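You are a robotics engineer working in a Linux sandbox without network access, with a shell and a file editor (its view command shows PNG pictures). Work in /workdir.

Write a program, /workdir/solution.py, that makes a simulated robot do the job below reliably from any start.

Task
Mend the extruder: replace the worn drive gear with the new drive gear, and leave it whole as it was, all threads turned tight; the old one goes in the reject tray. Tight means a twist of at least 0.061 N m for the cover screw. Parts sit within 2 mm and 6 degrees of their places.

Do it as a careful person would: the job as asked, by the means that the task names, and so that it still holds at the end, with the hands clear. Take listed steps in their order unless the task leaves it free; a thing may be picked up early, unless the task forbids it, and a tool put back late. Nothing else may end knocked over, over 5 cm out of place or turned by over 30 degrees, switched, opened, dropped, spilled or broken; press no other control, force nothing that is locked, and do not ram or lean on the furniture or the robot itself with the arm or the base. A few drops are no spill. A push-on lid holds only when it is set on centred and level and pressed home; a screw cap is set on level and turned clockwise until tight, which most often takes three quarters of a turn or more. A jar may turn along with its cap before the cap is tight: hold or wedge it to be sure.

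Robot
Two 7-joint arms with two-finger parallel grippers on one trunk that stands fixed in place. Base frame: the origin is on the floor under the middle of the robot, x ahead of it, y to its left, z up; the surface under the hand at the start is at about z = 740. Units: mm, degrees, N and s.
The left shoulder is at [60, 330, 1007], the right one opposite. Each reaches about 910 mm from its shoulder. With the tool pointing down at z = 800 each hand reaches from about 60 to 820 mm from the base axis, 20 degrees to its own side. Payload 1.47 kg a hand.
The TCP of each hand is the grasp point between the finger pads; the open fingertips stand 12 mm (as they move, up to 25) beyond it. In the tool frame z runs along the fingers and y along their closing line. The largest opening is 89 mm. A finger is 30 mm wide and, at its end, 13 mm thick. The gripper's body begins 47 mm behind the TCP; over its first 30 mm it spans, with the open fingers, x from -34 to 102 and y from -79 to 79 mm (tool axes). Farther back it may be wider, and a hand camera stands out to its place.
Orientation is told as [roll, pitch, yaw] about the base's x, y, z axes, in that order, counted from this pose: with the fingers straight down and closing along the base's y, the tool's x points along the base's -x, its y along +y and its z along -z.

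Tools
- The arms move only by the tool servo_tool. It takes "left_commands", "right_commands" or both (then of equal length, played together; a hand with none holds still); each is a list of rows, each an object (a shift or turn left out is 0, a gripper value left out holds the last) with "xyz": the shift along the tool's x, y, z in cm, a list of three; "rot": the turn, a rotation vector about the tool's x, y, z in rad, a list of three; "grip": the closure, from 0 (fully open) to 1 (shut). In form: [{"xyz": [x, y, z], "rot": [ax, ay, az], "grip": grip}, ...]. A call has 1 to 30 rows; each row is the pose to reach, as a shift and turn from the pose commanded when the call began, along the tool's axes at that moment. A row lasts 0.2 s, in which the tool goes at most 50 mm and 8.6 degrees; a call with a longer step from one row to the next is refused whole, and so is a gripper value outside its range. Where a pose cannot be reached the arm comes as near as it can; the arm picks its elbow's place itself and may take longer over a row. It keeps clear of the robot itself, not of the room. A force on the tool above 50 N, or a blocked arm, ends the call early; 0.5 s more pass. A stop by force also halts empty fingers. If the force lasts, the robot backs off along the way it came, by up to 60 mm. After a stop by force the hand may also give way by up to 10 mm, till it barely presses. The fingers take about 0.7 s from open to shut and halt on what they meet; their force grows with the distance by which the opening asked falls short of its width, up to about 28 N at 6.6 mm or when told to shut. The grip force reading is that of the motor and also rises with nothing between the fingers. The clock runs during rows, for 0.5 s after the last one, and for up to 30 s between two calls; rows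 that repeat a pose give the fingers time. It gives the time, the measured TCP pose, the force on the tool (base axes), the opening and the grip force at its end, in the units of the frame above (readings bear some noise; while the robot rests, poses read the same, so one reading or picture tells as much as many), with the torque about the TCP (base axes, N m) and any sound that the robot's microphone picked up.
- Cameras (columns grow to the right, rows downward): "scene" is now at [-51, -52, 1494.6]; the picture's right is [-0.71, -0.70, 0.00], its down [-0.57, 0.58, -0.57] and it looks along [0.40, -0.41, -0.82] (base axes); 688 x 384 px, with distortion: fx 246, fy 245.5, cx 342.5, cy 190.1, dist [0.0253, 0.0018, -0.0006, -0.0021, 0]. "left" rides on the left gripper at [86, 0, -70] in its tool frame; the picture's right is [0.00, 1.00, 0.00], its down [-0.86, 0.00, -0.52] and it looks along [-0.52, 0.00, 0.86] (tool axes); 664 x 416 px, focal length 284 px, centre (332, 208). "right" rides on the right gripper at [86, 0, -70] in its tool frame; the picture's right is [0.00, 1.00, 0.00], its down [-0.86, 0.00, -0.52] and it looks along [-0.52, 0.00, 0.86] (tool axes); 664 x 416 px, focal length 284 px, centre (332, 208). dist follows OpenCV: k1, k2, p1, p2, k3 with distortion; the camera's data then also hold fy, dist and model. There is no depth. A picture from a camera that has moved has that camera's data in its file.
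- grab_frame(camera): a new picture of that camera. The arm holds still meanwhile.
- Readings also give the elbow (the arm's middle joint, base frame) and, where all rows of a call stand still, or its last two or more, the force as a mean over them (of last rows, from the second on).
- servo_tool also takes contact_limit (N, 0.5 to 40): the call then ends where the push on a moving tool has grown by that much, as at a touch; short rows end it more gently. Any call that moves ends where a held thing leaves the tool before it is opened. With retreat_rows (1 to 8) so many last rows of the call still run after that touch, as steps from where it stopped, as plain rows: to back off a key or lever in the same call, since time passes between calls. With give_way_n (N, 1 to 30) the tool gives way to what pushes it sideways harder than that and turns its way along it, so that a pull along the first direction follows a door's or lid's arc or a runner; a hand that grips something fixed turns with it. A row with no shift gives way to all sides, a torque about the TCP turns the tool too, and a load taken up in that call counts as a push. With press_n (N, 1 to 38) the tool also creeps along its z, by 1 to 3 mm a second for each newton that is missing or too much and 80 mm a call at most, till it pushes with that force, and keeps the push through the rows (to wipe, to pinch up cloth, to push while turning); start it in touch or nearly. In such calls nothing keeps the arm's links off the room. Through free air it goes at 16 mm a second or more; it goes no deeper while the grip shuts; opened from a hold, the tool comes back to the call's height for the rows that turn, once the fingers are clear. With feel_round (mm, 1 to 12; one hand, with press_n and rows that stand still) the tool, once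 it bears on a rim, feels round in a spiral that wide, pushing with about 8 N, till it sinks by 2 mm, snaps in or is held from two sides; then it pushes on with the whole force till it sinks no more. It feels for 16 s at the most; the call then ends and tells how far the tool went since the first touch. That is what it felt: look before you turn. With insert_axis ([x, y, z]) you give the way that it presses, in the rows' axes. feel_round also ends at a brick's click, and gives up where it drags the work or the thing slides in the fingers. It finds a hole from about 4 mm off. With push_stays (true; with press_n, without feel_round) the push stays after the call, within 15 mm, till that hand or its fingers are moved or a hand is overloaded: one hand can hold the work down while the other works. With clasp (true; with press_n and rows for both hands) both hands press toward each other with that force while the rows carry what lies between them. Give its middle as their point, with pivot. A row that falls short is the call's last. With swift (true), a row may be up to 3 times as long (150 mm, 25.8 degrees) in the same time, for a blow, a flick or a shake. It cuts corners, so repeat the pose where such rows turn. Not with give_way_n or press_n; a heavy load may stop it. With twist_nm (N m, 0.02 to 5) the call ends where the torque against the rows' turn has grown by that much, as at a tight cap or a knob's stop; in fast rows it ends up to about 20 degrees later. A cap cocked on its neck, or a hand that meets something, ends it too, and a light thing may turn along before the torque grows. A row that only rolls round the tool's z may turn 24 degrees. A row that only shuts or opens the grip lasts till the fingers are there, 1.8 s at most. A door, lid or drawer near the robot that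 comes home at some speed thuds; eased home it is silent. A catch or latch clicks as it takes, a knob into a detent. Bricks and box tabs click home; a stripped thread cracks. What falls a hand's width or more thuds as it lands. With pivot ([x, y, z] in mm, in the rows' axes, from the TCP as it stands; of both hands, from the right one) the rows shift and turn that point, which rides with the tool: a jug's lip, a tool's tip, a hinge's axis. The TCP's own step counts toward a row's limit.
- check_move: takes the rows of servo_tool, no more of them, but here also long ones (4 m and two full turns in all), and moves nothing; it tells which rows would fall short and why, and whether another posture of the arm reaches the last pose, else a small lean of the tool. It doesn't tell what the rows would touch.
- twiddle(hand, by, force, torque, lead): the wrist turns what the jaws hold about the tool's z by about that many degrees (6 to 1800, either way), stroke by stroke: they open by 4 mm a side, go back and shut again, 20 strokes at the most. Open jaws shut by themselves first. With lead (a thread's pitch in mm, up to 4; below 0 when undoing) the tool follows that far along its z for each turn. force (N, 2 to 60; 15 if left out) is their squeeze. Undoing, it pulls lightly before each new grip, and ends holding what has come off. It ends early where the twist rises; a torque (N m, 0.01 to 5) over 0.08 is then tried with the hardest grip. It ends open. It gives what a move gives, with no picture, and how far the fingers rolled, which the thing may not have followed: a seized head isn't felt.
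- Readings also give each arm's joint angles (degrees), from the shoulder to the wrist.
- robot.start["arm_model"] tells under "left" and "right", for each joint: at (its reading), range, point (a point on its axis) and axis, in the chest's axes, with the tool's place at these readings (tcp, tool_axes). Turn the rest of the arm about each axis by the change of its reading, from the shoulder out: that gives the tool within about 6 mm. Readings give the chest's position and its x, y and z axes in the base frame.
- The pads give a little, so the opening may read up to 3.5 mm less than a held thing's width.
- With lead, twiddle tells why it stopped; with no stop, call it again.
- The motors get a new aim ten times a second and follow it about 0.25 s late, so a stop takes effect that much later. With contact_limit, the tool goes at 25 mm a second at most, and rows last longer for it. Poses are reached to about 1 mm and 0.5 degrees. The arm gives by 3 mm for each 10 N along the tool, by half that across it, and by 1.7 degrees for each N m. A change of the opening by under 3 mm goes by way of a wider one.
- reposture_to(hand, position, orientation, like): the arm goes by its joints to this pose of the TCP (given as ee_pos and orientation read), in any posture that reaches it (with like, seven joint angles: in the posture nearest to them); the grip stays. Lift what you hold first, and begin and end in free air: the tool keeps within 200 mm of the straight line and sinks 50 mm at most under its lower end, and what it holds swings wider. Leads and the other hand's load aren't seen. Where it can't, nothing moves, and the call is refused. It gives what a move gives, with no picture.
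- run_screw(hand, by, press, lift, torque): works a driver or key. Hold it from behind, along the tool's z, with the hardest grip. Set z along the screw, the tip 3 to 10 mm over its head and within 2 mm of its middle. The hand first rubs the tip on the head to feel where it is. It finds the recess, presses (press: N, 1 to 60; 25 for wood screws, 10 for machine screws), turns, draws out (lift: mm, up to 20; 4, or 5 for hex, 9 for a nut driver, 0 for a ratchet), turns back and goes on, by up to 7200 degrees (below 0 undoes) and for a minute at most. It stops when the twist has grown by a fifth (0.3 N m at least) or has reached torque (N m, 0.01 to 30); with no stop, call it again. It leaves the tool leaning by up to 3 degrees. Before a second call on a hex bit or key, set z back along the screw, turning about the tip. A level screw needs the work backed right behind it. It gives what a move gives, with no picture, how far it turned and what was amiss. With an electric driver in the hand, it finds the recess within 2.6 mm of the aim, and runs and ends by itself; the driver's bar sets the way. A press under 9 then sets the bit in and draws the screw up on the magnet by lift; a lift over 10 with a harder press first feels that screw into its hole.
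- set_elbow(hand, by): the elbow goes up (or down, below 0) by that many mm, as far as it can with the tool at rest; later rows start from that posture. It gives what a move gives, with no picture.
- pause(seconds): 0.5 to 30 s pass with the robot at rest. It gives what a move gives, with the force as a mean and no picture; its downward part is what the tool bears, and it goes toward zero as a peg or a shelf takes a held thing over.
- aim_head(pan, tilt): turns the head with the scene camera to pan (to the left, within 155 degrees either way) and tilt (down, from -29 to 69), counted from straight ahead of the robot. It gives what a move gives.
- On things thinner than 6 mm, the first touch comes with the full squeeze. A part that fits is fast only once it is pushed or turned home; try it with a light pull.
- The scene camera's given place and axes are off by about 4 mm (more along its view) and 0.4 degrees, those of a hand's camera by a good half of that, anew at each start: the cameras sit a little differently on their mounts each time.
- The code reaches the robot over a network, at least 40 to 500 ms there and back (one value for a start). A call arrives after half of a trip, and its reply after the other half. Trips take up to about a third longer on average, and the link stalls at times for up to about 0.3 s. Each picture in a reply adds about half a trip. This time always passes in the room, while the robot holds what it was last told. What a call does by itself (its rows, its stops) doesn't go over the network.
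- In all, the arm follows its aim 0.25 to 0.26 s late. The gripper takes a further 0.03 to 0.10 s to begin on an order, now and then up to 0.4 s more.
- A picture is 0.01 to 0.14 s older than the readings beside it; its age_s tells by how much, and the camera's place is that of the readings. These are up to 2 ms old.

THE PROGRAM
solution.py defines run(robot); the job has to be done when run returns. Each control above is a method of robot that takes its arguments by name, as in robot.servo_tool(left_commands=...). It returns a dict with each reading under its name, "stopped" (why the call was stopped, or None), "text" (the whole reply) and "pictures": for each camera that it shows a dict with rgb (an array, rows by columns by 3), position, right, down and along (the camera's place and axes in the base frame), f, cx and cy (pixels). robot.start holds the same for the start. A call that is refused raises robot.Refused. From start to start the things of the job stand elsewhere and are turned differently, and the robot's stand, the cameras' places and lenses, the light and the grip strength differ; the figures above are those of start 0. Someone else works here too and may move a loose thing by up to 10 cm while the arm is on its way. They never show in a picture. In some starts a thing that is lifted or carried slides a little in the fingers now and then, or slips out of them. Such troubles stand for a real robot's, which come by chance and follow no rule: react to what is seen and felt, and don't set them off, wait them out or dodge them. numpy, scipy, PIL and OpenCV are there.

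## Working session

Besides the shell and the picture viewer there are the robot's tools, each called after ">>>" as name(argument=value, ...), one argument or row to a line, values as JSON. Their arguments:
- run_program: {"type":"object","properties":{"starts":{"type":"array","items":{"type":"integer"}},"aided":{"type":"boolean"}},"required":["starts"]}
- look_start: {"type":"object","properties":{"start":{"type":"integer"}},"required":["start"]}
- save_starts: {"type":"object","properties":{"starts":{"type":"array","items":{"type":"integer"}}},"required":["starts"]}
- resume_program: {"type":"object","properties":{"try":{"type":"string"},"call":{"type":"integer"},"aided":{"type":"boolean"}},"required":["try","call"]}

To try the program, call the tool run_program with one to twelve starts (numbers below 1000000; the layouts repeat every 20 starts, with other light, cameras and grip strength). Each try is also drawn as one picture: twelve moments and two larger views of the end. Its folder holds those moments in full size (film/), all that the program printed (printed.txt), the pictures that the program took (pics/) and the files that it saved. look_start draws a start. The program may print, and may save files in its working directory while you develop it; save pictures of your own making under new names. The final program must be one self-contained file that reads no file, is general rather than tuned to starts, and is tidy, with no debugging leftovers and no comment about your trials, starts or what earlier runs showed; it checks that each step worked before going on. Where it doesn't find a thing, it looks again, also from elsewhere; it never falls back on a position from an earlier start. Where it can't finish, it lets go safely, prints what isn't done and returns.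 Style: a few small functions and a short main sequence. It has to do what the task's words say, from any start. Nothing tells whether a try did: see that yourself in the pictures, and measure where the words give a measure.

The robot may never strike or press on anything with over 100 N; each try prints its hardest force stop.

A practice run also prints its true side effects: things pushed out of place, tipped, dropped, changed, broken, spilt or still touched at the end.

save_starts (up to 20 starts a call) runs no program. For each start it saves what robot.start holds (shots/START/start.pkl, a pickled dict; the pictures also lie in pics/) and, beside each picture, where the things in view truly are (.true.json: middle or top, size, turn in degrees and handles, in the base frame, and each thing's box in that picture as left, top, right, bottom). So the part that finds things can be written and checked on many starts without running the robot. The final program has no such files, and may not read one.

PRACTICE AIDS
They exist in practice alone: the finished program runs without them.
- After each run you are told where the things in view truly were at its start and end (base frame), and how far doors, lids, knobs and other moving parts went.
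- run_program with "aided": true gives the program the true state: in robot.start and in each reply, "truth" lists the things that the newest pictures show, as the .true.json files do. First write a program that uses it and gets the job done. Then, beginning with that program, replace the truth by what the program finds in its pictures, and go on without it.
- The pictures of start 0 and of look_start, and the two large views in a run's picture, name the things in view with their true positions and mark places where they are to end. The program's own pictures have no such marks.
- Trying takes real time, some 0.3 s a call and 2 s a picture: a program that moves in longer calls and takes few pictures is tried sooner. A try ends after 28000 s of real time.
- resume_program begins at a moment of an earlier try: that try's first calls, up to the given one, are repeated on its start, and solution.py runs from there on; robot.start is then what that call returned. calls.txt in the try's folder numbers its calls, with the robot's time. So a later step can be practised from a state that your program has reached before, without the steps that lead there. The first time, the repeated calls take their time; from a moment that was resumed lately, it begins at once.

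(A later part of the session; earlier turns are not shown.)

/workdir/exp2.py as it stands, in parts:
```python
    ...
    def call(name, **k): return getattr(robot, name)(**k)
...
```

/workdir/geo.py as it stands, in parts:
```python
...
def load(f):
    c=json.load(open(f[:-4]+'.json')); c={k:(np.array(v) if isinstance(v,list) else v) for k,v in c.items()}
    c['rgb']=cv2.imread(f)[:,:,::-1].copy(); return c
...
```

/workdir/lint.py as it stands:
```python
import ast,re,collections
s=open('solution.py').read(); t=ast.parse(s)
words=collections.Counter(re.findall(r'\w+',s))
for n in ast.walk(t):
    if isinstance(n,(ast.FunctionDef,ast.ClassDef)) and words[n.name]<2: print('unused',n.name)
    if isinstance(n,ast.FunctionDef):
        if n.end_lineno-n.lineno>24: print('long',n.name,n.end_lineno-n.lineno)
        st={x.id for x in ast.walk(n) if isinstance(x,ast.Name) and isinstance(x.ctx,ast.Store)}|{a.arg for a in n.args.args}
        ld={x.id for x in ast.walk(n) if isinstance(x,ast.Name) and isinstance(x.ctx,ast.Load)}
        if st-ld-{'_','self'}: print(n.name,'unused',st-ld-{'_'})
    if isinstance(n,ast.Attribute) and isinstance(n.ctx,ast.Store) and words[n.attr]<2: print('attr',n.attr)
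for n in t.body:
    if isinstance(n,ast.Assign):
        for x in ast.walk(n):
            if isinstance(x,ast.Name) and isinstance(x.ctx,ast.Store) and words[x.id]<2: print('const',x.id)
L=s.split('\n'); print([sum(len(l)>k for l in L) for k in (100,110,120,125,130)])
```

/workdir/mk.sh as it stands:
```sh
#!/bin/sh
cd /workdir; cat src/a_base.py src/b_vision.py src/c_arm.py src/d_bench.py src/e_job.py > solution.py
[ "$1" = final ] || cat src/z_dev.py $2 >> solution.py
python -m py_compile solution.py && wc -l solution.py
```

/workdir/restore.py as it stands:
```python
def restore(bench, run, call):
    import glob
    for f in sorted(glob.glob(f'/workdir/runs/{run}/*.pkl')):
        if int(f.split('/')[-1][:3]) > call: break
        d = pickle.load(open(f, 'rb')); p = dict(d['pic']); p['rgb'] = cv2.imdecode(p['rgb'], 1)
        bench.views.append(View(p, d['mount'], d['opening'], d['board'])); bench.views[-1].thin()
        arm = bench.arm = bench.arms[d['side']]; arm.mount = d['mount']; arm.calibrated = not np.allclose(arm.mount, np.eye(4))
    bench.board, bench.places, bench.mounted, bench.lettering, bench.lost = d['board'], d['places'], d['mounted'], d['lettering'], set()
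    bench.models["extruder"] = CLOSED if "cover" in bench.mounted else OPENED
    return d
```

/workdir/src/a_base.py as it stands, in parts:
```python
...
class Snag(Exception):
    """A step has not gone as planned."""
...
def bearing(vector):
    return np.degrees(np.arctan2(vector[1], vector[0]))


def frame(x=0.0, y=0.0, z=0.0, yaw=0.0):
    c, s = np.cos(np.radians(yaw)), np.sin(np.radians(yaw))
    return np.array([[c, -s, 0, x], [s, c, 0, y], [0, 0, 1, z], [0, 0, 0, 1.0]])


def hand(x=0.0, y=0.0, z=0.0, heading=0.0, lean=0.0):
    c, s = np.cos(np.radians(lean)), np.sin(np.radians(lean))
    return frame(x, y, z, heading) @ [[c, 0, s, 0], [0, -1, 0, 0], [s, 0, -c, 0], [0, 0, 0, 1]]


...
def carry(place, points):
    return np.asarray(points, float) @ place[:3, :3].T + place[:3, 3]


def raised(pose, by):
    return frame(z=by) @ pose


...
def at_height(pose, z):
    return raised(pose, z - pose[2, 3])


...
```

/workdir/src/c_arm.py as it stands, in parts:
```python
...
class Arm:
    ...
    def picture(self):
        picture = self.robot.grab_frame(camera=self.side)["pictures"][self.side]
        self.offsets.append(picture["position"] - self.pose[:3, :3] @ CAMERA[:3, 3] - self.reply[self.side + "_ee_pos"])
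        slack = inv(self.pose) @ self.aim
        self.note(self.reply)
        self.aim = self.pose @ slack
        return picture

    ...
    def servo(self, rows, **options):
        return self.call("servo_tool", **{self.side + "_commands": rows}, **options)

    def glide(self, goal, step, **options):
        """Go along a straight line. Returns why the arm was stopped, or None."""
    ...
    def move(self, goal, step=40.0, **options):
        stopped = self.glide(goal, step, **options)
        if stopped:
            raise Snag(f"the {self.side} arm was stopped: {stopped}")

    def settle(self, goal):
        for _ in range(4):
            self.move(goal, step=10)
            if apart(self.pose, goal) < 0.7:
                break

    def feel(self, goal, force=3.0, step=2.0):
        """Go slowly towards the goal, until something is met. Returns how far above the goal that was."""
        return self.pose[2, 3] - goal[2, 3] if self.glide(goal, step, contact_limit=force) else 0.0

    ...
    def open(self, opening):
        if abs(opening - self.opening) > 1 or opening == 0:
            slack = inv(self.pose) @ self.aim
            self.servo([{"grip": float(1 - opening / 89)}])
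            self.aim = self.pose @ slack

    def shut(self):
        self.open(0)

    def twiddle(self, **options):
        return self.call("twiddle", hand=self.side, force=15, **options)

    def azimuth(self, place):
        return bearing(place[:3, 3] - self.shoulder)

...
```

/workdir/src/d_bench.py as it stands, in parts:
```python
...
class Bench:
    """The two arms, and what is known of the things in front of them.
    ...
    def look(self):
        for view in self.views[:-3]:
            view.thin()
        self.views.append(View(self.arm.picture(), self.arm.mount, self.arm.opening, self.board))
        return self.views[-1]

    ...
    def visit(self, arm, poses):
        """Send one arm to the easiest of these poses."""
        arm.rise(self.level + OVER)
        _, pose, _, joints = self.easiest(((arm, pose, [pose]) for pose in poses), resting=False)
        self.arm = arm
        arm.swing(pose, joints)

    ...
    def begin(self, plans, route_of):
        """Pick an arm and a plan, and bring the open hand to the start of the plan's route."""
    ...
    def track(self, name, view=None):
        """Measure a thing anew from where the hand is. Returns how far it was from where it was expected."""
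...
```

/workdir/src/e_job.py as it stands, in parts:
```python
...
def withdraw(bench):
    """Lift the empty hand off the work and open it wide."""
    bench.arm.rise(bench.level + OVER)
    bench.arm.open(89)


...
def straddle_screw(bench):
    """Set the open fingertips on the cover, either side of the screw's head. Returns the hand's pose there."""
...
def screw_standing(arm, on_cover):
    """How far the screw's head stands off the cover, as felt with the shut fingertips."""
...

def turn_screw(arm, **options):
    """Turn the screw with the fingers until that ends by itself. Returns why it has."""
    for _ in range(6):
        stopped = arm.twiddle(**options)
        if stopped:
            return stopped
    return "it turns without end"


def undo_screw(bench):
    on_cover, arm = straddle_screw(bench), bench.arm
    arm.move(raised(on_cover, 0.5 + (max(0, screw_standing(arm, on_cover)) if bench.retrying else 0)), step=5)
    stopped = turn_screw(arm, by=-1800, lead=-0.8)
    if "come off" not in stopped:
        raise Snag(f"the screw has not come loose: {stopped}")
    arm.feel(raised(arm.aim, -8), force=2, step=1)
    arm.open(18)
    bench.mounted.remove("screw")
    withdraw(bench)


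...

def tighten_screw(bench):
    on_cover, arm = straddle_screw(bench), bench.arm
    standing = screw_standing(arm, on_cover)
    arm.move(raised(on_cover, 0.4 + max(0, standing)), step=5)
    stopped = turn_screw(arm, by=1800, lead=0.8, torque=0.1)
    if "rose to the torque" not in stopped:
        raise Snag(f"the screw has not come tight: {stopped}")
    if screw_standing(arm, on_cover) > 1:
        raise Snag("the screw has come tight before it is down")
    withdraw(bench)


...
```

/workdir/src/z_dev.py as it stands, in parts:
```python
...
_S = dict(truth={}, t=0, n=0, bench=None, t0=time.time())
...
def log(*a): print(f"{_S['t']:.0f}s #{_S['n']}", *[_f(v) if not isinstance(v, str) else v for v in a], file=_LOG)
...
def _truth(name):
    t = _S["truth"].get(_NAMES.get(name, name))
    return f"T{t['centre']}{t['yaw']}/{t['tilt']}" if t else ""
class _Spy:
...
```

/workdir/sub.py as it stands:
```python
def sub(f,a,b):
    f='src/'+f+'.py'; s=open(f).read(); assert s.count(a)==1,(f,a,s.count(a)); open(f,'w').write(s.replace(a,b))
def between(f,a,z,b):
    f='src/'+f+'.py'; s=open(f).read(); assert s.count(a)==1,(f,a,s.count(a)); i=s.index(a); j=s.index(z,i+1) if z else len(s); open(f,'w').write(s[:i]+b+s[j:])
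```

```bash
cd /workdir; cat > exp3.py <<'EOF'

def run(robot):
    exec(open("/workdir/restore.py").read(), globals())
    spy = _Spy(robot); spy.start = dict(pickle.load(open("/workdir/shots/0/start.pkl", "rb")), **robot.start)
    bench = Bench(spy); restore(bench, "045_start110", 183); arm = bench.arm
    np.set_printoptions(precision=3)
    def truth():
        bench.look(); log("TRUTH", _truth("cover screw"), _truth("extruder"), _truth("driver"))
    def mean(tag, n=8):
        M = []
        for _ in range(n): arm.call("pause", seconds=0.5); M.append(np.r_[arm.reply["left_moment"], arm.force])
        log(tag, arm.pose, str(np.mean(M, 0)), arm.opening)
    def text(): log("   text", " | ".join(l for l in arm.reply["text"].split("\n") if not l.startswith(("right", "chest", "head", "left_elbow"))))
    try:
        for a in bench.arms.values(): a.picture()
        withdraw(bench)
        d = frame(400, -80, bench.level, bearing(bench.board[:, 0]))
        log("driver seen", bench.places["driver"], _truth("driver"))
        e = frame(491, 153, bench.level, -93.5); bench.places["extruder"] = e
        grip = hand(0, 0, 96, -30)
        bench.visit(arm, [bench.over(d @ grip)])
        truth()
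        arm.move(bench.over(d @ frame(yaw=-30) @ hand(-50, 0, 0, 0, 0))); truth()
        arm.move(bench.over(d @ grip)); arm.open(45); truth()
        arm.move(raised(d @ grip, 24)); truth()
        arm.settle(raised(d @ grip, 20)); arm.feel(d @ grip, 4, 3); mean("before shut", 2)
        arm.shut(); home = arm.pose; mean("shut", 3); truth()
        log("lift", arm.glide(raised(home, 60), 4, contact_limit=8)); mean("lifted", 2); truth()
        arm.move(raised(home, 100)); truth()
        over = at_height(frame(*carry(e, [0, 21, 0]), -10) @ hand(), home[2, 3] + 84 + 16)
        arm.move(over, step=25); bench.track("extruder"); truth()
        over = at_height(frame(*carry(bench.places["extruder"], [0, 21, 0]), -10) @ hand(), home[2, 3] + 84 + 5)
        arm.settle(over); truth(); mean("over")
        log("run_screw", arm.call("run_screw", hand="left", by=20, press=10, lift=5, torque=0.04)); text(); truth(); mean("after")
        for k in range(9):
            arm.servo([{"rot": [0, 0, float(np.radians(a))]} for a in (2, 4)]); mean(f"roll {4 * k + 4}"); truth()
        for torque in (0.15, 0.25):
            arm.move(raised(arm.aim, 8), step=3); arm.settle(over); truth()
            log("run_screw", torque, arm.call("run_screw", hand="left", by=360, press=10, lift=5, torque=torque)); text(); truth(); mean("after")
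        arm.move(raised(arm.aim, 16), step=3); truth()
        arm.move(raised(home, 100), step=25); arm.settle(raised(home, 58)); truth()
        log("put", arm.feel(raised(home, -3), 4, 3)); truth()
        arm.open(45); withdraw(bench); truth()
    except Exception: log(traceback.format_exc()); print("CRASH", traceback.format_exc()[-300:])
EOF
./mk.sh dev exp3.py
```

```text
1663 solution.py
```

>>> resume_program(
  try="045_start110",
  call=183,
  aided=true,
)

```text
start 110: the program ran to its end; ended at 979 s after 192 calls; force stops 0; side effects: none; picture: runs/048_start110/film.png
truly, at the start (base frame, mm): extruder middle [490.0, 153.0, 786.0], turned -94.0 degrees; extruder cover middle [491.0, 153.0, 824.0], turned -94.0 degrees; new drive gear middle [503.0, 63.0, 755.0], turned 82.0 degrees; cover screw middle [511.0, 151.0, 823.0], turned -94.0 degrees; reject top [540.0, -89.0, 752.0], turned -90.0 degrees; hex screwdriver middle [400.0, -80.0, 809.0], turned -90.0 degrees; reject tray middle [540.0, -89.0, 759.0], turned -90.0 degrees; extruder kit board middle [458.0, 110.0, 770.0], turned -90.0 degrees; extruder leaflet middle [765.0, 23.0, 873.0], turned -84.0 degrees
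truly, at the end (base frame, mm): extruder middle [498.0, 153.0, 786.0], turned -98.0 degrees; extruder cover middle [500.0, 154.0, 824.0], turned -100.0 degrees; new drive gear middle [554.0, 42.0, 755.0], turned 101.0 degrees; worn drive gear middle [540.0, -90.0, 759.0], turned -49.0 degrees; reject top [540.0, -89.0, 752.0], turned -90.0 degrees; hex screwdriver middle [457.0, -103.0, 767.0], turned -97.0 degrees; reject tray middle [540.0, -89.0, 759.0], turned -90.0 degrees; extruder kit board middle [459.0, 110.0, 770.0], turned -90.0 degrees; extruder leaflet middle [765.0, 23.0, 873.0], turned -84.0 degrees
```

```bash
cd /workdir; W=420 ./L 048_start110 "." 140 | sed 's/\.000//g; s/ *\]/]/g'
```

```text
638s #4 driver seen [398.786 -81.926 746.835] T[400, -80, 809]-90.0/0
644s #7 swing -> None left [400. -80. 906.835 -30. 0.] [50. 4. -0. 92. -0. 83. 20.] [ 47. 15. 4. 108. -1. 57. 21.]
644s #8 TRUTH T[512, 152, 823]-111.0/0 T[491, 153, 786]-93.0/0 T[400, -80, 809]-90.0/0
646s #10 TRUTH T[512, 152, 823]-111.0/0 T[491, 153, 786]-93.0/0 T[400, -80, 809]-90.0/0
649s #13 TRUTH T[512, 152, 823]-111.0/0 T[491, 153, 786]-93.0/0 T[400, -80, 809]-90.0/0
650s #15 TRUTH T[512, 152, 823]-111.0/0 T[491, 153, 786]-93.0/0 T[400, -80, 809]-90.0/0
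658s #20 feel -> 0.00 [400. -80. 842.835 -30. 0.] [399.551 -81.359 842.715 -30. 0.1]
660s #22 before shut [399.551 -81.459 842.815 -30. 0.1] [ 0.005 0.005 0.01 0.15 -0.1 0.25] 44.90
664s #26 shut [399.651 -81.359 842.815 -30. 0.1] [-0.003 -0.007 -0.013 0.3 0. 0.5] 23.40
664s #27 TRUTH T[512, 152, 823]-111.0/0 T[491, 153, 786]-93.0/0 T[399, -81, 809]-90.0/0
669s #28 lift None
671s #30 lifted [399.732 -81.444 902.973 -30. 0.1] [-0.03 0.015 0.005 0.1 0.85 -0.5] 23.40
671s #31 TRUTH T[512, 152, 823]-111.0/0 T[491, 153, 786]-93.0/0 T[399, -81, 869]-90.0/0
672s #33 TRUTH T[512, 152, 823]-111.0/0 T[491, 153, 786]-93.0/0 T[398, -80, 907]-90.0/0
676s #35 track extruder -> 1.69 [492.455 152.918 746.835 -93.28 0.] T[491, 153, 786]-93.0/0
676s #36 TRUTH T[512, 152, 823]-111.0/0 T[491, 153, 786]-93.0/0 T[512, 152, 908]-70.0/0
682s #41 TRUTH T[512, 152, 823]-111.0/0 T[491, 153, 786]-93.0/0 T[513, 153, 898]-70.0/0
691s #49 over [513.501 152.219 931.992 -10. 0.2] [ 0. -0.002 0.006 -0.012 -0.075 -0.838] 23.40
708s #50 > run_screw {'by': 20} left [513.6, 151.8, 923.8] F [-0.4, -0.2, -0.4] w 23.40 el 297 the twist has grown
708s #50 run_screw the twist has grown
708s #50 text t: 708.5 | left_ee_pos: [513.6, 151.8, 923.8] | left_orientation: [0.4, 0.2, 150.9] | left_contact_force: [-0.4, -0.2, -0.4] | left_moment: [-0.01, 0, -0.03] | left_width: 23.4 | left_finger_force: 20.7 | left_joint angles: [29, 5.8, -7.9, 117.5, 1.4, 56.6, -8.8] | turned: 0.0 | stopped: the twist has grown
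708s #51 TRUTH T[512, 152, 823]-113.0/0 T[491, 153, 786]-93.0/0 T[513, 152, 890]-89.0/1
717s #59 after [513.819 151.31 923.551 -29.202 0.3] [-0.007 0.013 0.003 0.25 -0.162 -0.287] 23.40
727s #68 roll 4 [514.019 151.51 923.651 -32.903 0.3] [-0.052 0.006 0.094 -0.787 -0.738 -0.012] 23.40
727s #69 TRUTH T[512, 152, 823]-113.0/0 T[491, 153, 786]-93.0/0 T[513, 152, 890]-93.0/1
737s #78 roll 8 [513.541 151.501 923.618 -36.803 0.5] [-0.019 -0.035 0.15 -0.625 -0.138 0.038] 23.40
737s #79 TRUTH T[512, 152, 823]-116.0/0 T[491, 153, 786]-94.0/0 T[513, 152, 890]-96.0/0
747s #88 roll 12 [513.206 150.666 923.536 -40.9 0.2] [ 0.046 -0.025 0.187 -1.25 0.887 0.3] 23.40
747s #89 TRUTH T[512, 152, 823]-120.0/0 T[491, 153, 786]-94.0/0 T[513, 152, 890]-100.0/0
757s #98 roll 16 [512.907 150.774 923.611 -44.899 0.3] [ 0.015 -0.026 0.211 -0.875 1. 0.075] 23.40
757s #99 TRUTH T[512, 152, 823]-124.0/0 T[491, 153, 786]-94.0/0 T[512, 152, 890]-104.0/0
767s #108 roll 20 [513.131 151.16 923.678 -49.001 0.3] [-0.02 -0.036 0.217 -1.113 0.412 -0.138] 23.40
767s #109 TRUTH T[512, 152, 823]-127.0/0 T[491, 153, 786]-94.0/0 T[513, 152, 890]-108.0/0
777s #118 roll 24 [512.979 151.077 923.703 -53.4 0.3] [-0.004 -0.001 0.22 -0.075 0.025 0.15] 23.40
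777s #119 TRUTH T[512, 152, 823]-131.0/0 T[491, 153, 786]-94.0/0 T[512, 152, 890]-112.0/0
787s #128 roll 28 [513.051 151.155 923.762 -57.4 0.4] [-0.003 -0.009 0.236 -0.325 -0.2 0.363] 23.40
787s #129 TRUTH T[512, 152, 823]-135.0/0 T[491, 153, 786]-94.0/0 T[512, 152, 890]-116.0/0
797s #138 roll 32 [513.062 151.163 923.786 -61.2 0.4] [ 0.001 0.031 0.275 -1.35 -0.35 0.062] 23.40
797s #139 TRUTH T[512, 152, 823]-139.0/0 T[492, 153, 786]-94.0/0 T[513, 152, 890]-119.0/0
807s #148 roll 36 [513.825 151.429 923.828 -65.303 0.4] [-0.03 0.069 0.315 -2.875 -0.275 0.375] 23.40
807s #149 TRUTH T[513, 152, 823]-143.0/0 T[492, 153, 786]-94.0/0 T[513, 152, 890]-123.0/0
815s #155 TRUTH T[519, 150, 823]-147.0/0 T[498, 153, 786]-98.0/0 T[513, 152, 897]-69.0/0
878s #156 > run_screw {'by': 360} left [515.6, 154, 921.7] F [-0.5, 0.9, -0.3] w 23.40 el 300 the bit has found no recess
878s #156 run_screw 0.15 the bit has found no recess
878s #156 text t: 878.2 | left_ee_pos: [515.6, 154, 921.7] | left_orientation: [0, 0, 140.5] | left_contact_force: [-0.5, 0.9, -0.3] | left_mean force: [-0.02, 0.02, 3.48] | left_moment: [0.02, 0.01, -0.01] | left_width: 23.4 | left_finger_force: 20.8 | left_joint angles: [19.6, 6.2, 1.5, 117.3, -0.1, 56.5, -18.4] | turned: 0.0 | stopped: the bit has found no recess
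878s #157 TRUTH T[519, 150, 823]-147.0/0 T[498, 153, 786]-98.0/0 T[515, 155, 888]-99.0/2
887s #165 after [516. 153.56 921.552 -39.6 0.1] [ 0.003 -0.005 -0.007 0.2 0.112 0.175] 23.10
893s #170 TRUTH T[519, 150, 823]-147.0/0 T[498, 153, 786]-98.0/0 T[512, 152, 898]-69.0/2
956s #171 > run_screw {'by': 360} left [513.1, 155.7, 921.7] F [0.4, 0, 0] w 23.10 el 302 the bit has found no recess
956s #171 run_screw 0.25 the bit has found no recess
956s #171 text t: 955.8 | left_ee_pos: [513.1, 155.7, 921.7] | left_orientation: [0.3, -0.1, 150.5] | left_contact_force: [0.4, 0, 0] | left_mean force: [0.05, -0.07, 3.41] | left_moment: [-0.06, 0, 0] | left_width: 23.1 | left_finger_force: 21.3 | left_joint angles: [15.8, 5.8, 5.3, 117.7, -0.3, 56.7, -8.3] | turned: 0.0 | stopped: the bit has found no recess
956s #172 TRUTH T[519, 150, 823]-146.0/0 T[498, 153, 786]-98.0/0 T[512, 156, 888]-89.0/2
965s #180 after [513.519 155.538 921.502 -29.499 -0.1] [-0.009 -0.001 -0.009 0.062 -0.175 0.237] 23.10
967s #182 TRUTH T[519, 150, 823]-146.0/0 T[498, 153, 786]-98.0/0 T[511, 156, 905]-89.0/2
974s #186 TRUTH T[519, 150, 823]-146.0/0 T[498, 153, 786]-98.0/0 T[398, -80, 866]-90.0/2
976s #187 > {'cl': 4} left [399.1, -81.1, 894.7] F [-0.5, -0.5, 0.7] w 23.10 el 244 5 (left hand): touch
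976s #187 feel -> 54.59 [399.651 -81.359 839.815 -30. 0.1] [399.519 -81.317 894.409 -29.9 0.2]
976s #187 put 54.59
976s #188 TRUTH T[519, 150, 823]-146.0/0 T[498, 153, 786]-98.0/0 T[398, -80, 859]-90.0/3
977s #189 > {} left [399.1, -81.2, 894.6] F [0.6, 0, 1.1] w 45.00 heard thud el 245 
979s #192 TRUTH T[519, 150, 823]-146.0/0 T[498, 153, 786]-98.0/0 T[457, -103, 767]-97.0/73
```

```bash
cd /workdir; for d in runs/0[34]*; do [ -f $d/log.txt ] && sed -n '/===== tighten_screw/,$p' $d/log.txt | grep "screw_standing" | tail -1 | awk '{print $5}'; done | sort -n | uniq -c | tr '\n' ';'; echo
mkdir -p old/v7; cp src/* old/v7/
cat > e1.py <<'EOF'
from ed import *
sub("src/c_arm.py", '''    def twiddle(self, **options):
        return self.call("twiddle", hand=self.side, force=15, **options)
''', '''    def twiddle(self, force=15, **options):
        return self.call("twiddle", hand=self.side, force=force, **options)
''')
sub("src/e_job.py", '''def turn_screw(arm, **options):''', '''def fingers_to(arm, on_cover, height):
    """Bring the fingertips to a height over the cover, however the hand is rolled."""
    arm.move(frame(*(raised(on_cover, height) - arm.aim)[:3, 3]) @ arm.aim, step=5)


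def turn_screw(arm, **options):''')
sub("src/e_job.py", '''    arm.move(raised(on_cover, 0.5 + (max(0, screw_standing(arm, on_cover)) if bench.retrying else 0)), step=5)
''', '''    fingers_to(arm, on_cover, 0.5 + (max(0, screw_standing(arm, on_cover)) if bench.retrying else 0))
''')
sub("src/e_job.py", '''def tighten_screw(bench):
    on_cover, arm = straddle_screw(bench), bench.arm
    standing = screw_standing(arm, on_cover)
    arm.move(raised(on_cover, 0.4 + max(0, standing)), step=5)
    stopped = turn_screw(arm, by=1800, lead=0.8, torque=0.1)
    if "rose to the torque" not in stopped:
        raise Snag(f"the screw has not come tight: {stopped}")
    if screw_standing(arm, on_cover) > 1:
        raise Snag("the screw has come tight before it is down")
    withdraw(bench)
''', '''def run_down(arm, on_cover):
    """Turn the screw in with a light grip, until its head is felt to be down on the cover."""
    for _ in range(6):
        standing = screw_standing(arm, on_cover)
        if standing < 1:
            return
        fingers_to(arm, on_cover, 0.4 + standing)
        arm.twiddle(by=1800, lead=0.8, torque=0.1)
    raise Snag("the screw does not go down")


def tighten_screw(bench):
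    """Twist the screw home with the hardest grip; the fingertips keep off the cover, so that the twist is its own."""
    on_cover, arm = straddle_screw(bench), bench.arm
    run_down(arm, on_cover)
    fingers_to(arm, on_cover, 0.9)
    stopped = turn_screw(arm, by=1800, lead=0.1, force=30, torque=0.08)
    if "rose to the torque" not in stopped:
        raise Snag(f"the screw has not come tight: {stopped}")
    withdraw(bench)
''')
EOF
cat ed.py; python e1.py
cat > exp4.py <<'EOF'

def gauge(bench):
    def truth(tag):
        bench.look(); log("TRUTH", tag, _truth("cover screw"), _truth("extruder"), _truth("driver"))
    def mean(n=8):
        M = []
        for _ in range(n): arm.call("pause", seconds=0.5); M.append(arm.reply[arm.side + "_moment"][2])
        return float(np.mean(M))
    truth("done")
    t, s = _S["truth"]["hex screwdriver"], _S["truth"]["cover screw"]
    d, screw = frame(*t["centre"][:2], bench.level, t["yaw"] + 90), frame(*s["centre"][:2], bench.level)
    def above(arm): return frame(*screw[:3, 3], arm.azimuth(screw)) @ hand(z=196)
    def route_of(arm, plan):
        return [bench.over(d @ plan), d @ plan, raised(d @ plan, 100), above(arm), raised(above(arm), -20), above(arm) @ frame(yaw=60)]
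    grip = d @ bench.begin([hand(0, 0, 96, h) for h in range(-150, 180, 60)], route_of); arm = bench.arm
    arm.open(45); arm.move(raised(grip, 24)); arm.settle(raised(grip, 6)); arm.settle(grip); arm.shut(); home = arm.pose
    log("grip force", arm.reply[arm.side + "_finger_force"])
    arm.move(raised(home, 60), 6); arm.move(raised(home, 100)); arm.move(above(arm), step=25)
    for dx, dy in ((0, 0), (1.5, 0), (-1.5, 0)):
        arm.settle(at_height(above(arm) @ frame(dx, dy), home[2, 3] + 89)); truth("over")
        why = arm.call("run_screw", hand=arm.side, by=12, press=10, lift=5, torque=0.03); log("run_screw", why, str(arm.reply.get("turned"))); truth("in")
        if "no recess" not in (why or ""): break
        arm.move(raised(arm.aim, 10))
    for k in range(14):
        arm.servo([{"rot": [0, 0, float(np.radians(a))]} for a in (1, 2)]); m = mean(); truth(f"roll {2 * k + 2} Mz {m:.3f}")
        if m > 0.13: break

STEPS = [STEPS[0], STEPS[1], STEPS[-1], (gauge, "gauge")]
_att2 = attempt
def attempt(bench, step, **k):
    if step is let_go: return None
    return _att2(bench, step, **(dict(tries=1) if step is gauge else k))
EOF
./mk.sh dev exp4.py
```

```text
      1 -0.40;      2 -0.30;      4 -0.20;      7 -0.10;      2 0.00;      4 0.10;      4 0.20;      1 0.30;      1 0.40;      1 4.50;      2 4.70;      3 4.80;      3 4.90;      1 5.00;      1 5.10;
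from sub import *
sub('b_vision',"""    tilts = [middle @ nudge(np.r_[0, 0, 0, x, y, 0]) @ inv(middle) for x, y in ((0, 0), (20, 0), (-20, 0), (0, 20), (0, -20))]
""","""    slopes = (0, 0), (20, 0), (-20, 0), (0, 20), (0, -20)
    tilts = [middle @ nudge(np.r_[0, 0, 0, x, y, 0]) @ inv(middle) for x, y in slopes]
""")
1651 solution.py
Traceback (most recent call last):
  File "/workdir/e1.py", line 1, in <module>
    from ed import *
  File "/workdir/ed.py", line 2, in <module>
    sub('b_vision',"""    tilts = [middle @ nudge(np.r_[0, 0, 0, x, y, 0]) @ inv(middle) for x, y in ((0, 0), (20, 0), (-20, 0), (0, 20), (0, -20))]
    ~~~^^^^^^^^^^^^^^^^^^^^^^^^^^^^^^^^^^^^^^^^^^^^^^^^^^^^^^^^^^^^^^^^^^^^^^^^^^^^^^^^^^^^^^^^^^^^^^^^^^^^^^^^^^^^^^^^^^^^^^^^^^^^^^^^^^^^^^^^^^^^^
    ""","""    slopes = (0, 0), (20, 0), (-20, 0), (0, 20), (0, -20)
    ^^^^^^^^^^^^^^^^^^^^^^^^^^^^^^^^^^^^^^^^^^^^^^^^^^^^^^^^^^^^^^^^
        tilts = [middle @ nudge(np.r_[0, 0, 0, x, y, 0]) @ inv(middle) for x, y in slopes]
        ^^^^^^^^^^^^^^^^^^^^^^^^^^^^^^^^^^^^^^^^^^^^^^^^^^^^^^^^^^^^^^^^^^^^^^^^^^^^^^^^^^
    """)
    ^^^^
  File "/workdir/sub.py", line 2, in sub
    f='src/'+f+'.py'; s=open(f).read(); assert s.count(a)==1,(f,a,s.count(a)); open(f,'w').write(s.replace(a,b))
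                                               ^^^^^^^^^^^^^
AssertionError: ('src/b_vision.py', '    tilts = [middle @ nudge(np.r_[0, 0, 0, x, y, 0]) @ inv(middle) for x, y in ((0, 0), (20, 0), (-20, 0), (0, 20), (0, -20))]\n', 0)
```

```bash
cd /workdir; sed -i 's/from ed import/from sub import/; s#"src/\([a-z_]*\)\.py"#"\1"#' e1.py; python e1.py && ./mk.sh dev exp4.py; diff old/v7/e_job.py src/e_job.py | head -70
```

```text
1666 solution.py
488a489,493
> def fingers_to(arm, on_cover, height):
>     """Bring the fingertips to a height over the cover, however the hand is rolled."""
>     arm.move(frame(*(raised(on_cover, height) - arm.aim)[:3, 3]) @ arm.aim, step=5)
> 
> 
500c505
<     arm.move(raised(on_cover, 0.5 + (max(0, screw_standing(arm, on_cover)) if bench.retrying else 0)), step=5)
---
>     fingers_to(arm, on_cover, 0.5 + (max(0, screw_standing(arm, on_cover)) if bench.retrying else 0))
602a608,618
> def run_down(arm, on_cover):
>     """Turn the screw in with a light grip, until its head is felt to be down on the cover."""
>     for _ in range(6):
>         standing = screw_standing(arm, on_cover)
>         if standing < 1:
>             return
>         fingers_to(arm, on_cover, 0.4 + standing)
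>         arm.twiddle(by=1800, lead=0.8, torque=0.1)
>     raise Snag("the screw does not go down")
> 
> 
603a620
>     """Twist the screw home with the hardest grip; the fingertips keep off the cover, so that the twist is its own."""
605,607c622,624
<     standing = screw_standing(arm, on_cover)
<     arm.move(raised(on_cover, 0.4 + max(0, standing)), step=5)
<     stopped = turn_screw(arm, by=1800, lead=0.8, torque=0.1)
---
>     run_down(arm, on_cover)
>     fingers_to(arm, on_cover, 0.9)
>     stopped = turn_screw(arm, by=1800, lead=0.1, force=30, torque=0.08)
610,611d626
<     if screw_standing(arm, on_cover) > 1:
<         raise Snag("the screw has come tight before it is down")
```

>>> run_program(
  starts=[110,103,80,88,94,97,99,105],
  aided=true,
)

```text
start 110: the program ran to its end; ended at 621 s after 155 calls; force stops 0; side effects: ex key is still touched; picture: runs/049_start110/film.png
truly, at the start (base frame, mm): extruder middle [490.0, 153.0, 786.0], turned -94.0 degrees; extruder cover middle [491.0, 153.0, 824.0], turned -94.0 degrees; new drive gear middle [503.0, 63.0, 755.0], turned 82.0 degrees; cover screw middle [511.0, 151.0, 823.0], turned -94.0 degrees; reject top [540.0, -89.0, 752.0], turned -90.0 degrees; hex screwdriver middle [400.0, -80.0, 809.0], turned -90.0 degrees; reject tray middle [540.0, -89.0, 759.0], turned -90.0 degrees; extruder kit board middle [458.0, 110.0, 770.0], turned -90.0 degrees; extruder leaflet middle [765.0, 23.0, 873.0], turned -84.0 degrees
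truly, at the end (base frame, mm): extruder middle [491.0, 153.0, 786.0], turned -94.0 degrees; extruder cover middle [493.0, 152.0, 824.0], turned -94.0 degrees; new drive gear middle [503.0, 63.0, 755.0], turned 82.0 degrees; cover screw middle [512.0, 151.0, 823.0], turned 20.0 degrees; reject top [540.0, -89.0, 752.0], turned -90.0 degrees; hex screwdriver middle [512.0, 150.0, 890.0], turned -20.0 degrees; extruder kit board middle [459.0, 110.0, 770.0], turned -90.0 degrees; extruder leaflet middle [765.0, 23.0, 873.0], turned -84.0 degrees; reject tray middle [540.0, -89.0, 759.0], turned -90.0 degrees

start 103: the program ran to its end; ended at 723 s after 263 calls; force stops 0; side effects: ex key is still touched; picture: runs/049_start103/film.png
truly, at the start (base frame, mm): extruder middle [468.0, -54.0, 786.0], turned -106.0 degrees; extruder cover middle [469.0, -54.0, 824.0], turned -106.0 degrees; new drive gear middle [340.0, -147.0, 755.0], turned 67.0 degrees; cover screw middle [488.0, -60.0, 823.0], turned -106.0 degrees; reject top [507.0, -294.0, 752.0], turned -90.0 degrees; hex screwdriver middle [367.0, -285.0, 809.0], turned -90.0 degrees; extruder kit board middle [427.0, -95.0, 770.0], turned -90.0 degrees; extruder leaflet middle [737.0, -24.0, 873.0], turned -97.0 degrees; reject tray middle [507.0, -294.0, 759.0], turned -90.0 degrees
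truly, at the end (base frame, mm): extruder middle [469.0, -54.0, 786.0], turned -106.0 degrees; extruder cover middle [470.0, -55.0, 824.0], turned -106.0 degrees; new drive gear middle [340.0, -147.0, 755.0], turned 67.0 degrees; cover screw middle [489.0, -60.0, 823.0], turned 27.0 degrees; reject top [507.0, -294.0, 752.0], turned -90.0 degrees; hex screwdriver middle [487.0, -60.0, 891.0], turned -13.0 degrees; extruder kit board middle [427.0, -94.0, 770.0], turned -90.0 degrees; extruder leaflet middle [737.0, -24.0, 873.0], turned -97.0 degrees; reject tray middle [507.0, -294.0, 759.0], turned -90.0 degrees
snags 1

start 80: the program ran to its end; ended at 576 s after 170 calls; force stops 0; side effects: ex key is still touched; picture: runs/049_start80/film.png
truly, at the start (base frame, mm): extruder middle [323.0, -150.0, 786.0], turned -37.0 degrees; extruder cover middle [324.0, -148.0, 824.0], turned -37.0 degrees; new drive gear middle [447.0, -142.0, 755.0], turned -79.0 degrees; cover screw middle [335.0, -133.0, 823.0], turned -37.0 degrees; reject top [464.0, -318.0, 752.0], turned -91.0 degrees; hex screwdriver middle [324.0, -306.0, 809.0], turned -91.0 degrees; extruder kit board middle [388.0, -117.0, 770.0], turned -91.0 degrees; extruder leaflet middle [713.0, -151.0, 873.0], turned -99.0 degrees; reject tray middle [464.0, -318.0, 759.0], turned -91.0 degrees
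truly, at the end (base frame, mm): extruder middle [323.0, -149.0, 786.0], turned -36.0 degrees; extruder cover middle [325.0, -148.0, 824.0], turned -36.0 degrees; new drive gear middle [447.0, -142.0, 755.0], turned -79.0 degrees; cover screw middle [336.0, -132.0, 823.0], turned -76.0 degrees; reject top [464.0, -318.0, 752.0], turned -91.0 degrees; hex screwdriver middle [335.0, -131.0, 890.0], turned 3.0 degrees; extruder kit board middle [388.0, -117.0, 770.0], turned -91.0 degrees; reject tray middle [464.0, -318.0, 759.0], turned -91.0 degrees; extruder leaflet middle [713.0, -151.0, 873.0], turned -99.0 degrees

start 88: the program ran to its end; ended at 681 s after 212 calls; force stops 0; side effects: ex key is still touched; picture: runs/049_start88/film.png
truly, at the start (base frame, mm): extruder middle [601.0, 94.0, 786.0], turned -111.0 degrees; extruder cover middle [602.0, 94.0, 824.0], turned -111.0 degrees; new drive gear middle [385.0, 208.0, 755.0], turned -126.0 degrees; cover screw middle [621.0, 87.0, 823.0], turned -111.0 degrees; reject top [457.0, -19.0, 752.0], turned 155.0 degrees; hex screwdriver middle [482.0, -147.0, 809.0], turned -90.0 degrees; reject tray middle [457.0, -19.0, 759.0], turned 155.0 degrees; extruder kit board middle [543.0, 43.0, 770.0], turned -90.0 degrees
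truly, at the end (base frame, mm): extruder middle [602.0, 94.0, 786.0], turned -111.0 degrees; extruder cover middle [603.0, 94.0, 824.0], turned -111.0 degrees; new drive gear middle [385.0, 208.0, 755.0], turned -126.0 degrees; cover screw middle [621.0, 86.0, 823.0], turned 37.0 degrees; reject top [457.0, -19.0, 752.0], turned 155.0 degrees; hex screwdriver middle [621.0, 86.0, 890.0], turned -3.0 degrees; extruder kit board middle [543.0, 43.0, 770.0], turned -90.0 degrees; reject tray middle [457.0, -19.0, 759.0], turned 155.0 degrees; extruder leaflet middle [879.0, -11.0, 873.0], turned -102.0 degrees

start 94: the program ran to its end; ended at 588 s after 148 calls; force stops 0; side effects: ex key is still touched; picture: runs/049_start94/film.png
truly, at the start (base frame, mm): extruder middle [428.0, -61.0, 786.0], turned -78.0 degrees; extruder cover middle [430.0, -61.0, 824.0], turned -78.0 degrees; new drive gear middle [326.0, 115.0, 755.0], turned 67.0 degrees; cover screw middle [449.0, -57.0, 823.0], turned -78.0 degrees; reject top [269.0, -127.0, 752.0], turned 24.0 degrees; hex screwdriver middle [329.0, -299.0, 809.0], turned -89.0 degrees; extruder kit board middle [385.0, -108.0, 770.0], turned -89.0 degrees; reject tray middle [269.0, -127.0, 759.0], turned 24.0 degrees; extruder leaflet middle [733.0, -169.0, 873.0], turned -84.0 degrees
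truly, at the end (base frame, mm): extruder middle [430.0, -61.0, 786.0], turned -78.0 degrees; extruder cover middle [432.0, -60.0, 824.0], turned -79.0 degrees; new drive gear middle [326.0, 115.0, 755.0], turned 67.0 degrees; cover screw middle [451.0, -57.0, 823.0], turned 75.0 degrees; reject top [269.0, -127.0, 752.0], turned 24.0 degrees; hex screwdriver middle [451.0, -56.0, 890.0], turned -25.0 degrees; extruder kit board middle [385.0, -108.0, 770.0], turned -89.0 degrees; reject tray middle [269.0, -127.0, 759.0], turned 24.0 degrees; extruder leaflet middle [733.0, -169.0, 873.0], turned -84.0 degrees

start 97: the program ran to its end; ended at 661 s after 194 calls; force stops 0; side effects: ex key is still touched; picture: runs/049_start97/film.png
truly, at the start (base frame, mm): extruder middle [466.0, 107.0, 786.0], turned -76.0 degrees; extruder cover middle [467.0, 107.0, 824.0], turned -76.0 degrees; new drive gear middle [446.0, 259.0, 755.0], turned -109.0 degrees; cover screw middle [486.0, 112.0, 823.0], turned -76.0 degrees; reject top [401.0, -42.0, 752.0], turned 78.0 degrees; hex screwdriver middle [372.0, -158.0, 809.0], turned -91.0 degrees; reject tray middle [401.0, -42.0, 759.0], turned 78.0 degrees; extruder kit board middle [434.0, 31.0, 770.0], turned -91.0 degrees
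truly, at the end (base frame, mm): extruder middle [467.0, 107.0, 786.0], turned -76.0 degrees; extruder cover middle [469.0, 107.0, 824.0], turned -76.0 degrees; new drive gear middle [447.0, 259.0, 755.0], turned -109.0 degrees; cover screw middle [487.0, 112.0, 823.0], turned -72.0 degrees; reject top [402.0, -42.0, 752.0], turned 78.0 degrees; hex screwdriver middle [488.0, 113.0, 890.0], turned 8.0 degrees; extruder kit board middle [435.0, 31.0, 770.0], turned -91.0 degrees; reject tray middle [402.0, -42.0, 759.0], turned 78.0 degrees; extruder leaflet middle [757.0, -165.0, 873.0], turned -84.0 degrees

start 99: the program ran to its end; ended at 587 s after 191 calls; force stops 0; side effects: ex key is still touched; picture: runs/049_start99/film.png
truly, at the start (base frame, mm): extruder middle [508.0, 144.0, 786.0], turned -129.0 degrees; extruder cover middle [509.0, 143.0, 824.0], turned -129.0 degrees; new drive gear middle [344.0, 225.0, 755.0], turned -176.0 degrees; cover screw middle [524.0, 131.0, 823.0], turned -129.0 degrees; reject top [346.0, 93.0, 752.0], turned 141.0 degrees; hex screwdriver middle [378.0, -123.0, 809.0], turned -92.0 degrees; extruder kit board middle [446.0, 64.0, 770.0], turned -92.0 degrees; reject tray middle [346.0, 93.0, 759.0], turned 141.0 degrees; extruder leaflet middle [769.0, 126.0, 873.0], turned -101.0 degrees
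truly, at the end (base frame, mm): extruder middle [508.0, 143.0, 786.0], turned -130.0 degrees; extruder cover middle [510.0, 142.0, 824.0], turned -130.0 degrees; new drive gear middle [344.0, 225.0, 755.0], turned -176.0 degrees; cover screw middle [524.0, 129.0, 823.0], turned -13.0 degrees; reject top [346.0, 93.0, 752.0], turned 141.0 degrees; hex screwdriver middle [525.0, 130.0, 890.0], turned 7.0 degrees; extruder kit board middle [446.0, 64.0, 770.0], turned -92.0 degrees; reject tray middle [346.0, 93.0, 759.0], turned 141.0 degrees; extruder leaflet middle [769.0, 126.0, 873.0], turned -101.0 degrees

start 105: the program ran to its end; ended at 540 s after 133 calls; force stops 0; side effects: ex key is still touched; picture: runs/049_start105/film.png
truly, at the start (base frame, mm): extruder middle [415.0, -64.0, 786.0], turned -77.0 degrees; extruder cover middle [417.0, -64.0, 824.0], turned -77.0 degrees; new drive gear middle [322.0, -78.0, 755.0], turned -111.0 degrees; cover screw middle [436.0, -59.0, 823.0], turned -77.0 degrees; reject top [522.0, -232.0, 752.0], turned -89.0 degrees; hex screwdriver middle [382.0, -224.0, 809.0], turned -89.0 degrees; extruder kit board middle [440.0, -33.0, 770.0], turned -89.0 degrees; reject tray middle [522.0, -232.0, 759.0], turned -89.0 degrees; extruder leaflet middle [759.0, -101.0, 873.0], turned -82.0 degrees
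truly, at the end (base frame, mm): extruder middle [416.0, -64.0, 786.0], turned -78.0 degrees; extruder cover middle [418.0, -64.0, 824.0], turned -77.0 degrees; new drive gear middle [322.0, -78.0, 755.0], turned -111.0 degrees; cover screw middle [437.0, -60.0, 823.0], turned -116.0 degrees; reject top [522.0, -232.0, 752.0], turned -89.0 degrees; hex screwdriver middle [436.0, -61.0, 890.0], turned 24.0 degrees; extruder kit board middle [440.0, -33.0, 770.0], turned -89.0 degrees; reject tray middle [522.0, -232.0, 759.0], turned -89.0 degrees; extruder leaflet middle [759.0, -101.0, 873.0], turned -82.0 degrees
```

```bash
cd /workdir; for s in 110 103 80 88 94 97 99 105; do echo "--- $s"; sed -n '/===== tighten/,$p' runs/049_start$s/log.txt | grep -E "twiddle|standing|SNAG|TRUTH|grip force|run_screw [a-zN]" | sed -E "s/ +> twiddle \{'by': 1800\} (left|right) \[[^,]*, [^,]*, ([0-9.]*)\] F \[[^]]*\] w [0-9.]* rolled ([0-9]*)\.0 heard ([A-Za-z]*) el -?[0-9]*/ TW z\2 r\3 \4/; s/TRUTH (.*) T\[[^]]*\](-?[0-9]+)\.0\/[0-9]+ T\[[^]]*\](-?[0-9]+)\.0\/[0-9]+ T.*/\1 s\2 e\3/; s/^[0-9]+s #[0-9]+ //; s/the twist at the wrist rose to the torque asked for/TQ/; s/screw_standing -> /st /; s/ None//; s/roll /r/" | tr '\n' ';' | cut -c1-1100; echo; done
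```

```text
--- 110
st 5.10 (7.8);TW z857.6 r1070 ;st 2.50 (7.3);TW z855.5 r1090 ;st 0.00 (8.6);TW z855.4 r417 ;TW z855.5 r55 TQ;done s21 e-94;grip force 21.00;over s21 e-94;run_screw the twist has grown 0.0;in s21 e-94;r2 Mz 0.000 s21 e-94;r4 Mz -0.001 s21 e-94;r6 Mz 0.018 s21 e-94;r8 Mz 0.013 s21 e-94;r10 Mz 0.056 s21 e-94;r12 Mz 0.151 s20 e-94;

--- 103
st 4.70 (9.0);TW z861.5 r734 it turns too hard, or the strokes slip, at about 0.04 N m;st 3.20 (8.8);TW z855.6 r1270 ;st 0.30 (11.0);TW z855.5 r184 TQ;done s34 e-106;SNAG the right arm has refused: it found no way there; nothing moved;grip force 21.00;over s34 e-106;run_screw 9.0;in s35 e-106;r2 Mz -0.011 s35 e-106;r4 Mz -0.003 s35 e-106;r6 Mz -0.003 s35 e-106;r8 Mz 0.003 s35 e-106;r10 Mz 0.009 s35 e-106;r12 Mz -0.003 s35 e-106;r14 Mz 0.002 s35 e-106;r16 Mz 0.006 s35 e-106;r18 Mz 0.014 s35 e-106;r20 Mz 0.099 s34 e-106;r22 Mz 0.105 s32 e-106;r24 Mz 0.109 s31 e-106;r26 Mz 0.124 s29 e-106;r28 Mz 0.168 s27 e-106;

--- 80
st 4.70 (8.0);TW z857.9 r1080 ;st 2.30 (7.8);TW z855.3 r1071 TQ;st 0.00 (8.2);TW z855.2 r2 TQ;done s-76 e-36;grip force 28.20;over s-76 e-36;run_screw the twist has grown 0.0;in s-76 e-36;r2 Mz -0.005 s-76 e-36;r4 Mz -0.007 s-76 e-36;r6 Mz 0.014 s-76 e-36;r8 Mz 0.005 s-76 e-36;r10 Mz -0.010 s-76 e-36;r12 Mz 0.021 s-76 e-36;r14 Mz 0.136 s-76 e-36;

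--- 88
st 4.80 (9.5);TW z857.5 r1080 ;st 2.50 (8.3);TW z856.1 r1080 ;st 0.10 (9.4);TW z855.2 r12 TQ;done s45 e-111;grip force 19.90;over s45 e-111;run_screw the twist has grown 0.0;in s45 e-111;r2 Mz 0.000 s45 e-111;r4 Mz -0.001 s45 e-111;r6 Mz -0.005 s45 e-111;r8 Mz 0.004 s45 e-111;r10 Mz 0.008 s45 e-111;r12 Mz 0.022 s45 e-111;r14 Mz 0.109 s44 e-111;r16 Mz 0.109 s42 e-111;r18 Mz 0.121 s41 e-111;r20 Mz 0.128 s39 e-111;r22 Mz 0.154 s37 e-111;

--- 94
st 4.80 (9.0);TW z857.6 r1040 ;st 2.50 (7.5);TW z855.7 r1070 ;st 0.10 (8.6);TW z855.1 r64 TQ;done s79 e-78;grip force 23.80;over s79 e-78;run_screw the twist has grown 0.0;in s79 e-78;r2 Mz 0.005 s79 e-78;r4 Mz 0.020 s79 e-78;r6 Mz 0.091 s78 e-78;r8 Mz 0.115 s77 e-78;r10 Mz 0.138 s75 e-78;

--- 97
st 4.80 (10.1);TW z857.1 r1050 ;st 2.70 (10.5);TW z855.1 r1080 ;st 0.30 (11.5);TW z855.0 r64 TQ;done s-66 e-76;grip force 20.40;over s-66 e-76;run_screw the twist has grown 0.0;in s-66 e-76;r2 Mz -0.005 s-66 e-76;r4 Mz 0.001 s-66 e-76;r6 Mz 0.001 s-66 e-76;r8 Mz 0.001 s-66 e-76;r10 Mz 0.013 s-66 e-76;r12 Mz 0.020 s-66 e-76;r14 Mz 0.110 s-67 e-76;r16 Mz 0.126 s-68 e-76;r18 Mz 0.130 s-71 e-76;r20 Mz 0.136 s-72 e-76;

--- 99
st 4.80 (8.2);TW z857.5 r1080 ;st 2.50 (8.8);TW z855.2 r1070 ;st 0.00 (9.0);TW z855.6 r22 TQ;done s-4 e-130;grip force 27.70;over s-4 e-130;run_screw the twist has grown 0.0;in s-4 e-130;r2 Mz 0.004 s-4 e-130;r4 Mz -0.010 s-4 e-130;r6 Mz -0.015 s-4 e-130;r8 Mz 0.015 s-4 e-130;r10 Mz 0.095 s-5 e-130;r12 Mz 0.099 s-7 e-130;r14 Mz 0.116 s-9 e-130;r16 Mz 0.120 s-11 e-130;r18 Mz 0.139 s-13 e-130;

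--- 105
st 4.70 (9.3);TW z857.7 r1070 ;st 2.20 (7.8);TW z856.0 r1080 ;st -0.10 (8.7);TW z855.0 r32 TQ;done s-109 e-78;grip force 28.20;over s-109 e-78;run_screw the twist has grown 0.0;in s-111 e-78;r2 Mz 0.069 s-111 e-78;r4 Mz 0.114 s-112 e-78;r6 Mz 0.130 s-114 e-78;r8 Mz 0.153 s-116 e-78;
```

```bash
cd /workdir; cat > e2.py <<'EOF'
from sub import *
sub("e_job", '''    stopped = turn_screw(arm, by=1800, lead=0.1, force=30, torque=0.08)
    if "rose to the torque" not in stopped:
        raise Snag(f"the screw has not come tight: {stopped}")
    withdraw(bench)
''', '''    for torque in (0.1, 0.08, 0.08, 0.08, 0.08):
        if "rose to the torque" in arm.twiddle(by=1800, lead=0.1, force=30, torque=torque):
            return withdraw(bench)
    raise Snag("the screw has not come tight")
''')
sub("e_job", '''def turn_screw(arm, **options):
    """Turn the screw with the fingers until that ends by itself. Returns why it has."""
    for _ in range(6):
        stopped = arm.twiddle(**options)
        if stopped:
            return stopped
    return "it turns without end"
''', '''def run_out(arm):
    """Turn the screw out with the fingers until that ends by itself. Returns why it has."""
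    for _ in range(6):
        stopped = arm.twiddle(by=-1800, lead=-0.8)
        if stopped:
            return stopped
    return "it turns without end"
''')
sub("e_job", '''    stopped = turn_screw(arm, by=-1800, lead=-0.8)
''', '''    stopped = run_out(arm)
''')
sub("c_arm", '''    def twiddle(self, force=15, **options):
        return self.call("twiddle", hand=self.side, force=force, **options)
''', '''    def twiddle(self, force=15, **options):
        """Turn what is between the fingers. Returns why that has ended early, if it has."""
        return self.call("twiddle", hand=self.side, force=force, **options) or ""
''')
EOF
python e2.py && ./mk.sh final && python lint.py; awk 'length>120' solution.py; grep -n "turn_screw\|print(\|open(\"" solution.py; sed -n '/^def fingers_to/,/^def lift_cover/p;/^def run_down/,/^STEPS/p' solution.py; mkdir -p old/v8; cp src/* old/v8; cp solution.py old/final_b.py; md5sum solution.py
```

```text
1556 solution.py
long fit 28
long fetch 27
unused run
route_of unused {'arm'}
[127, 57, 0, 0, 0]
1554:            print(f"Not done ({trouble}):", "; ".join(words for _, words in STEPS[number:]))
def fingers_to(arm, on_cover, height):
    """Bring the fingertips to a height over the cover, however the hand is rolled."""
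    arm.move(frame(*(raised(on_cover, height) - arm.aim)[:3, 3]) @ arm.aim, step=5)


def run_out(arm):
    """Turn the screw out with the fingers until that ends by itself. Returns why it has."""
    for _ in range(6):
        stopped = arm.twiddle(by=-1800, lead=-0.8)
        if stopped:
            return stopped
    return "it turns without end"


def undo_screw(bench):
    on_cover, arm = straddle_screw(bench), bench.arm
    fingers_to(arm, on_cover, 0.5 + (max(0, screw_standing(arm, on_cover)) if bench.retrying else 0))
    stopped = run_out(arm)
    if "come off" not in stopped:
        raise Snag(f"the screw has not come loose: {stopped}")
    arm.feel(raised(arm.aim, -8), force=2, step=1)
    arm.open(18)
    bench.mounted.remove("screw")
    withdraw(bench)


def lift_cover(bench):
def run_down(arm, on_cover):
    """Turn the screw in with a light grip, until its head is felt to be down on the cover."""
    for _ in range(6):
        standing = screw_standing(arm, on_cover)
        if standing < 1:
            return
        fingers_to(arm, on_cover, 0.4 + standing)
        arm.twiddle(by=1800, lead=0.8, torque=0.1)
    raise Snag("the screw does not go down")


def tighten_screw(bench):
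    """Twist the screw home with the hardest grip; the fingertips keep off the cover, so that the twist is its own."""
    on_cover, arm = straddle_screw(bench), bench.arm
    run_down(arm, on_cover)
    fingers_to(arm, on_cover, 0.9)
    for torque in (0.1, 0.08, 0.08, 0.08, 0.08):
        if "rose to the torque" in arm.twiddle(by=1800, lead=0.1, force=30, torque=torque):
            return withdraw(bench)
    raise Snag("the screw has not come tight")


STEPS = [(Bench.survey, "finding the parts"), (undo_screw, "undoing the screw"), (lift_cover, "taking off the cover"),
585ba014d891e0df42d3cd7365e7d2c2  solution.py
```

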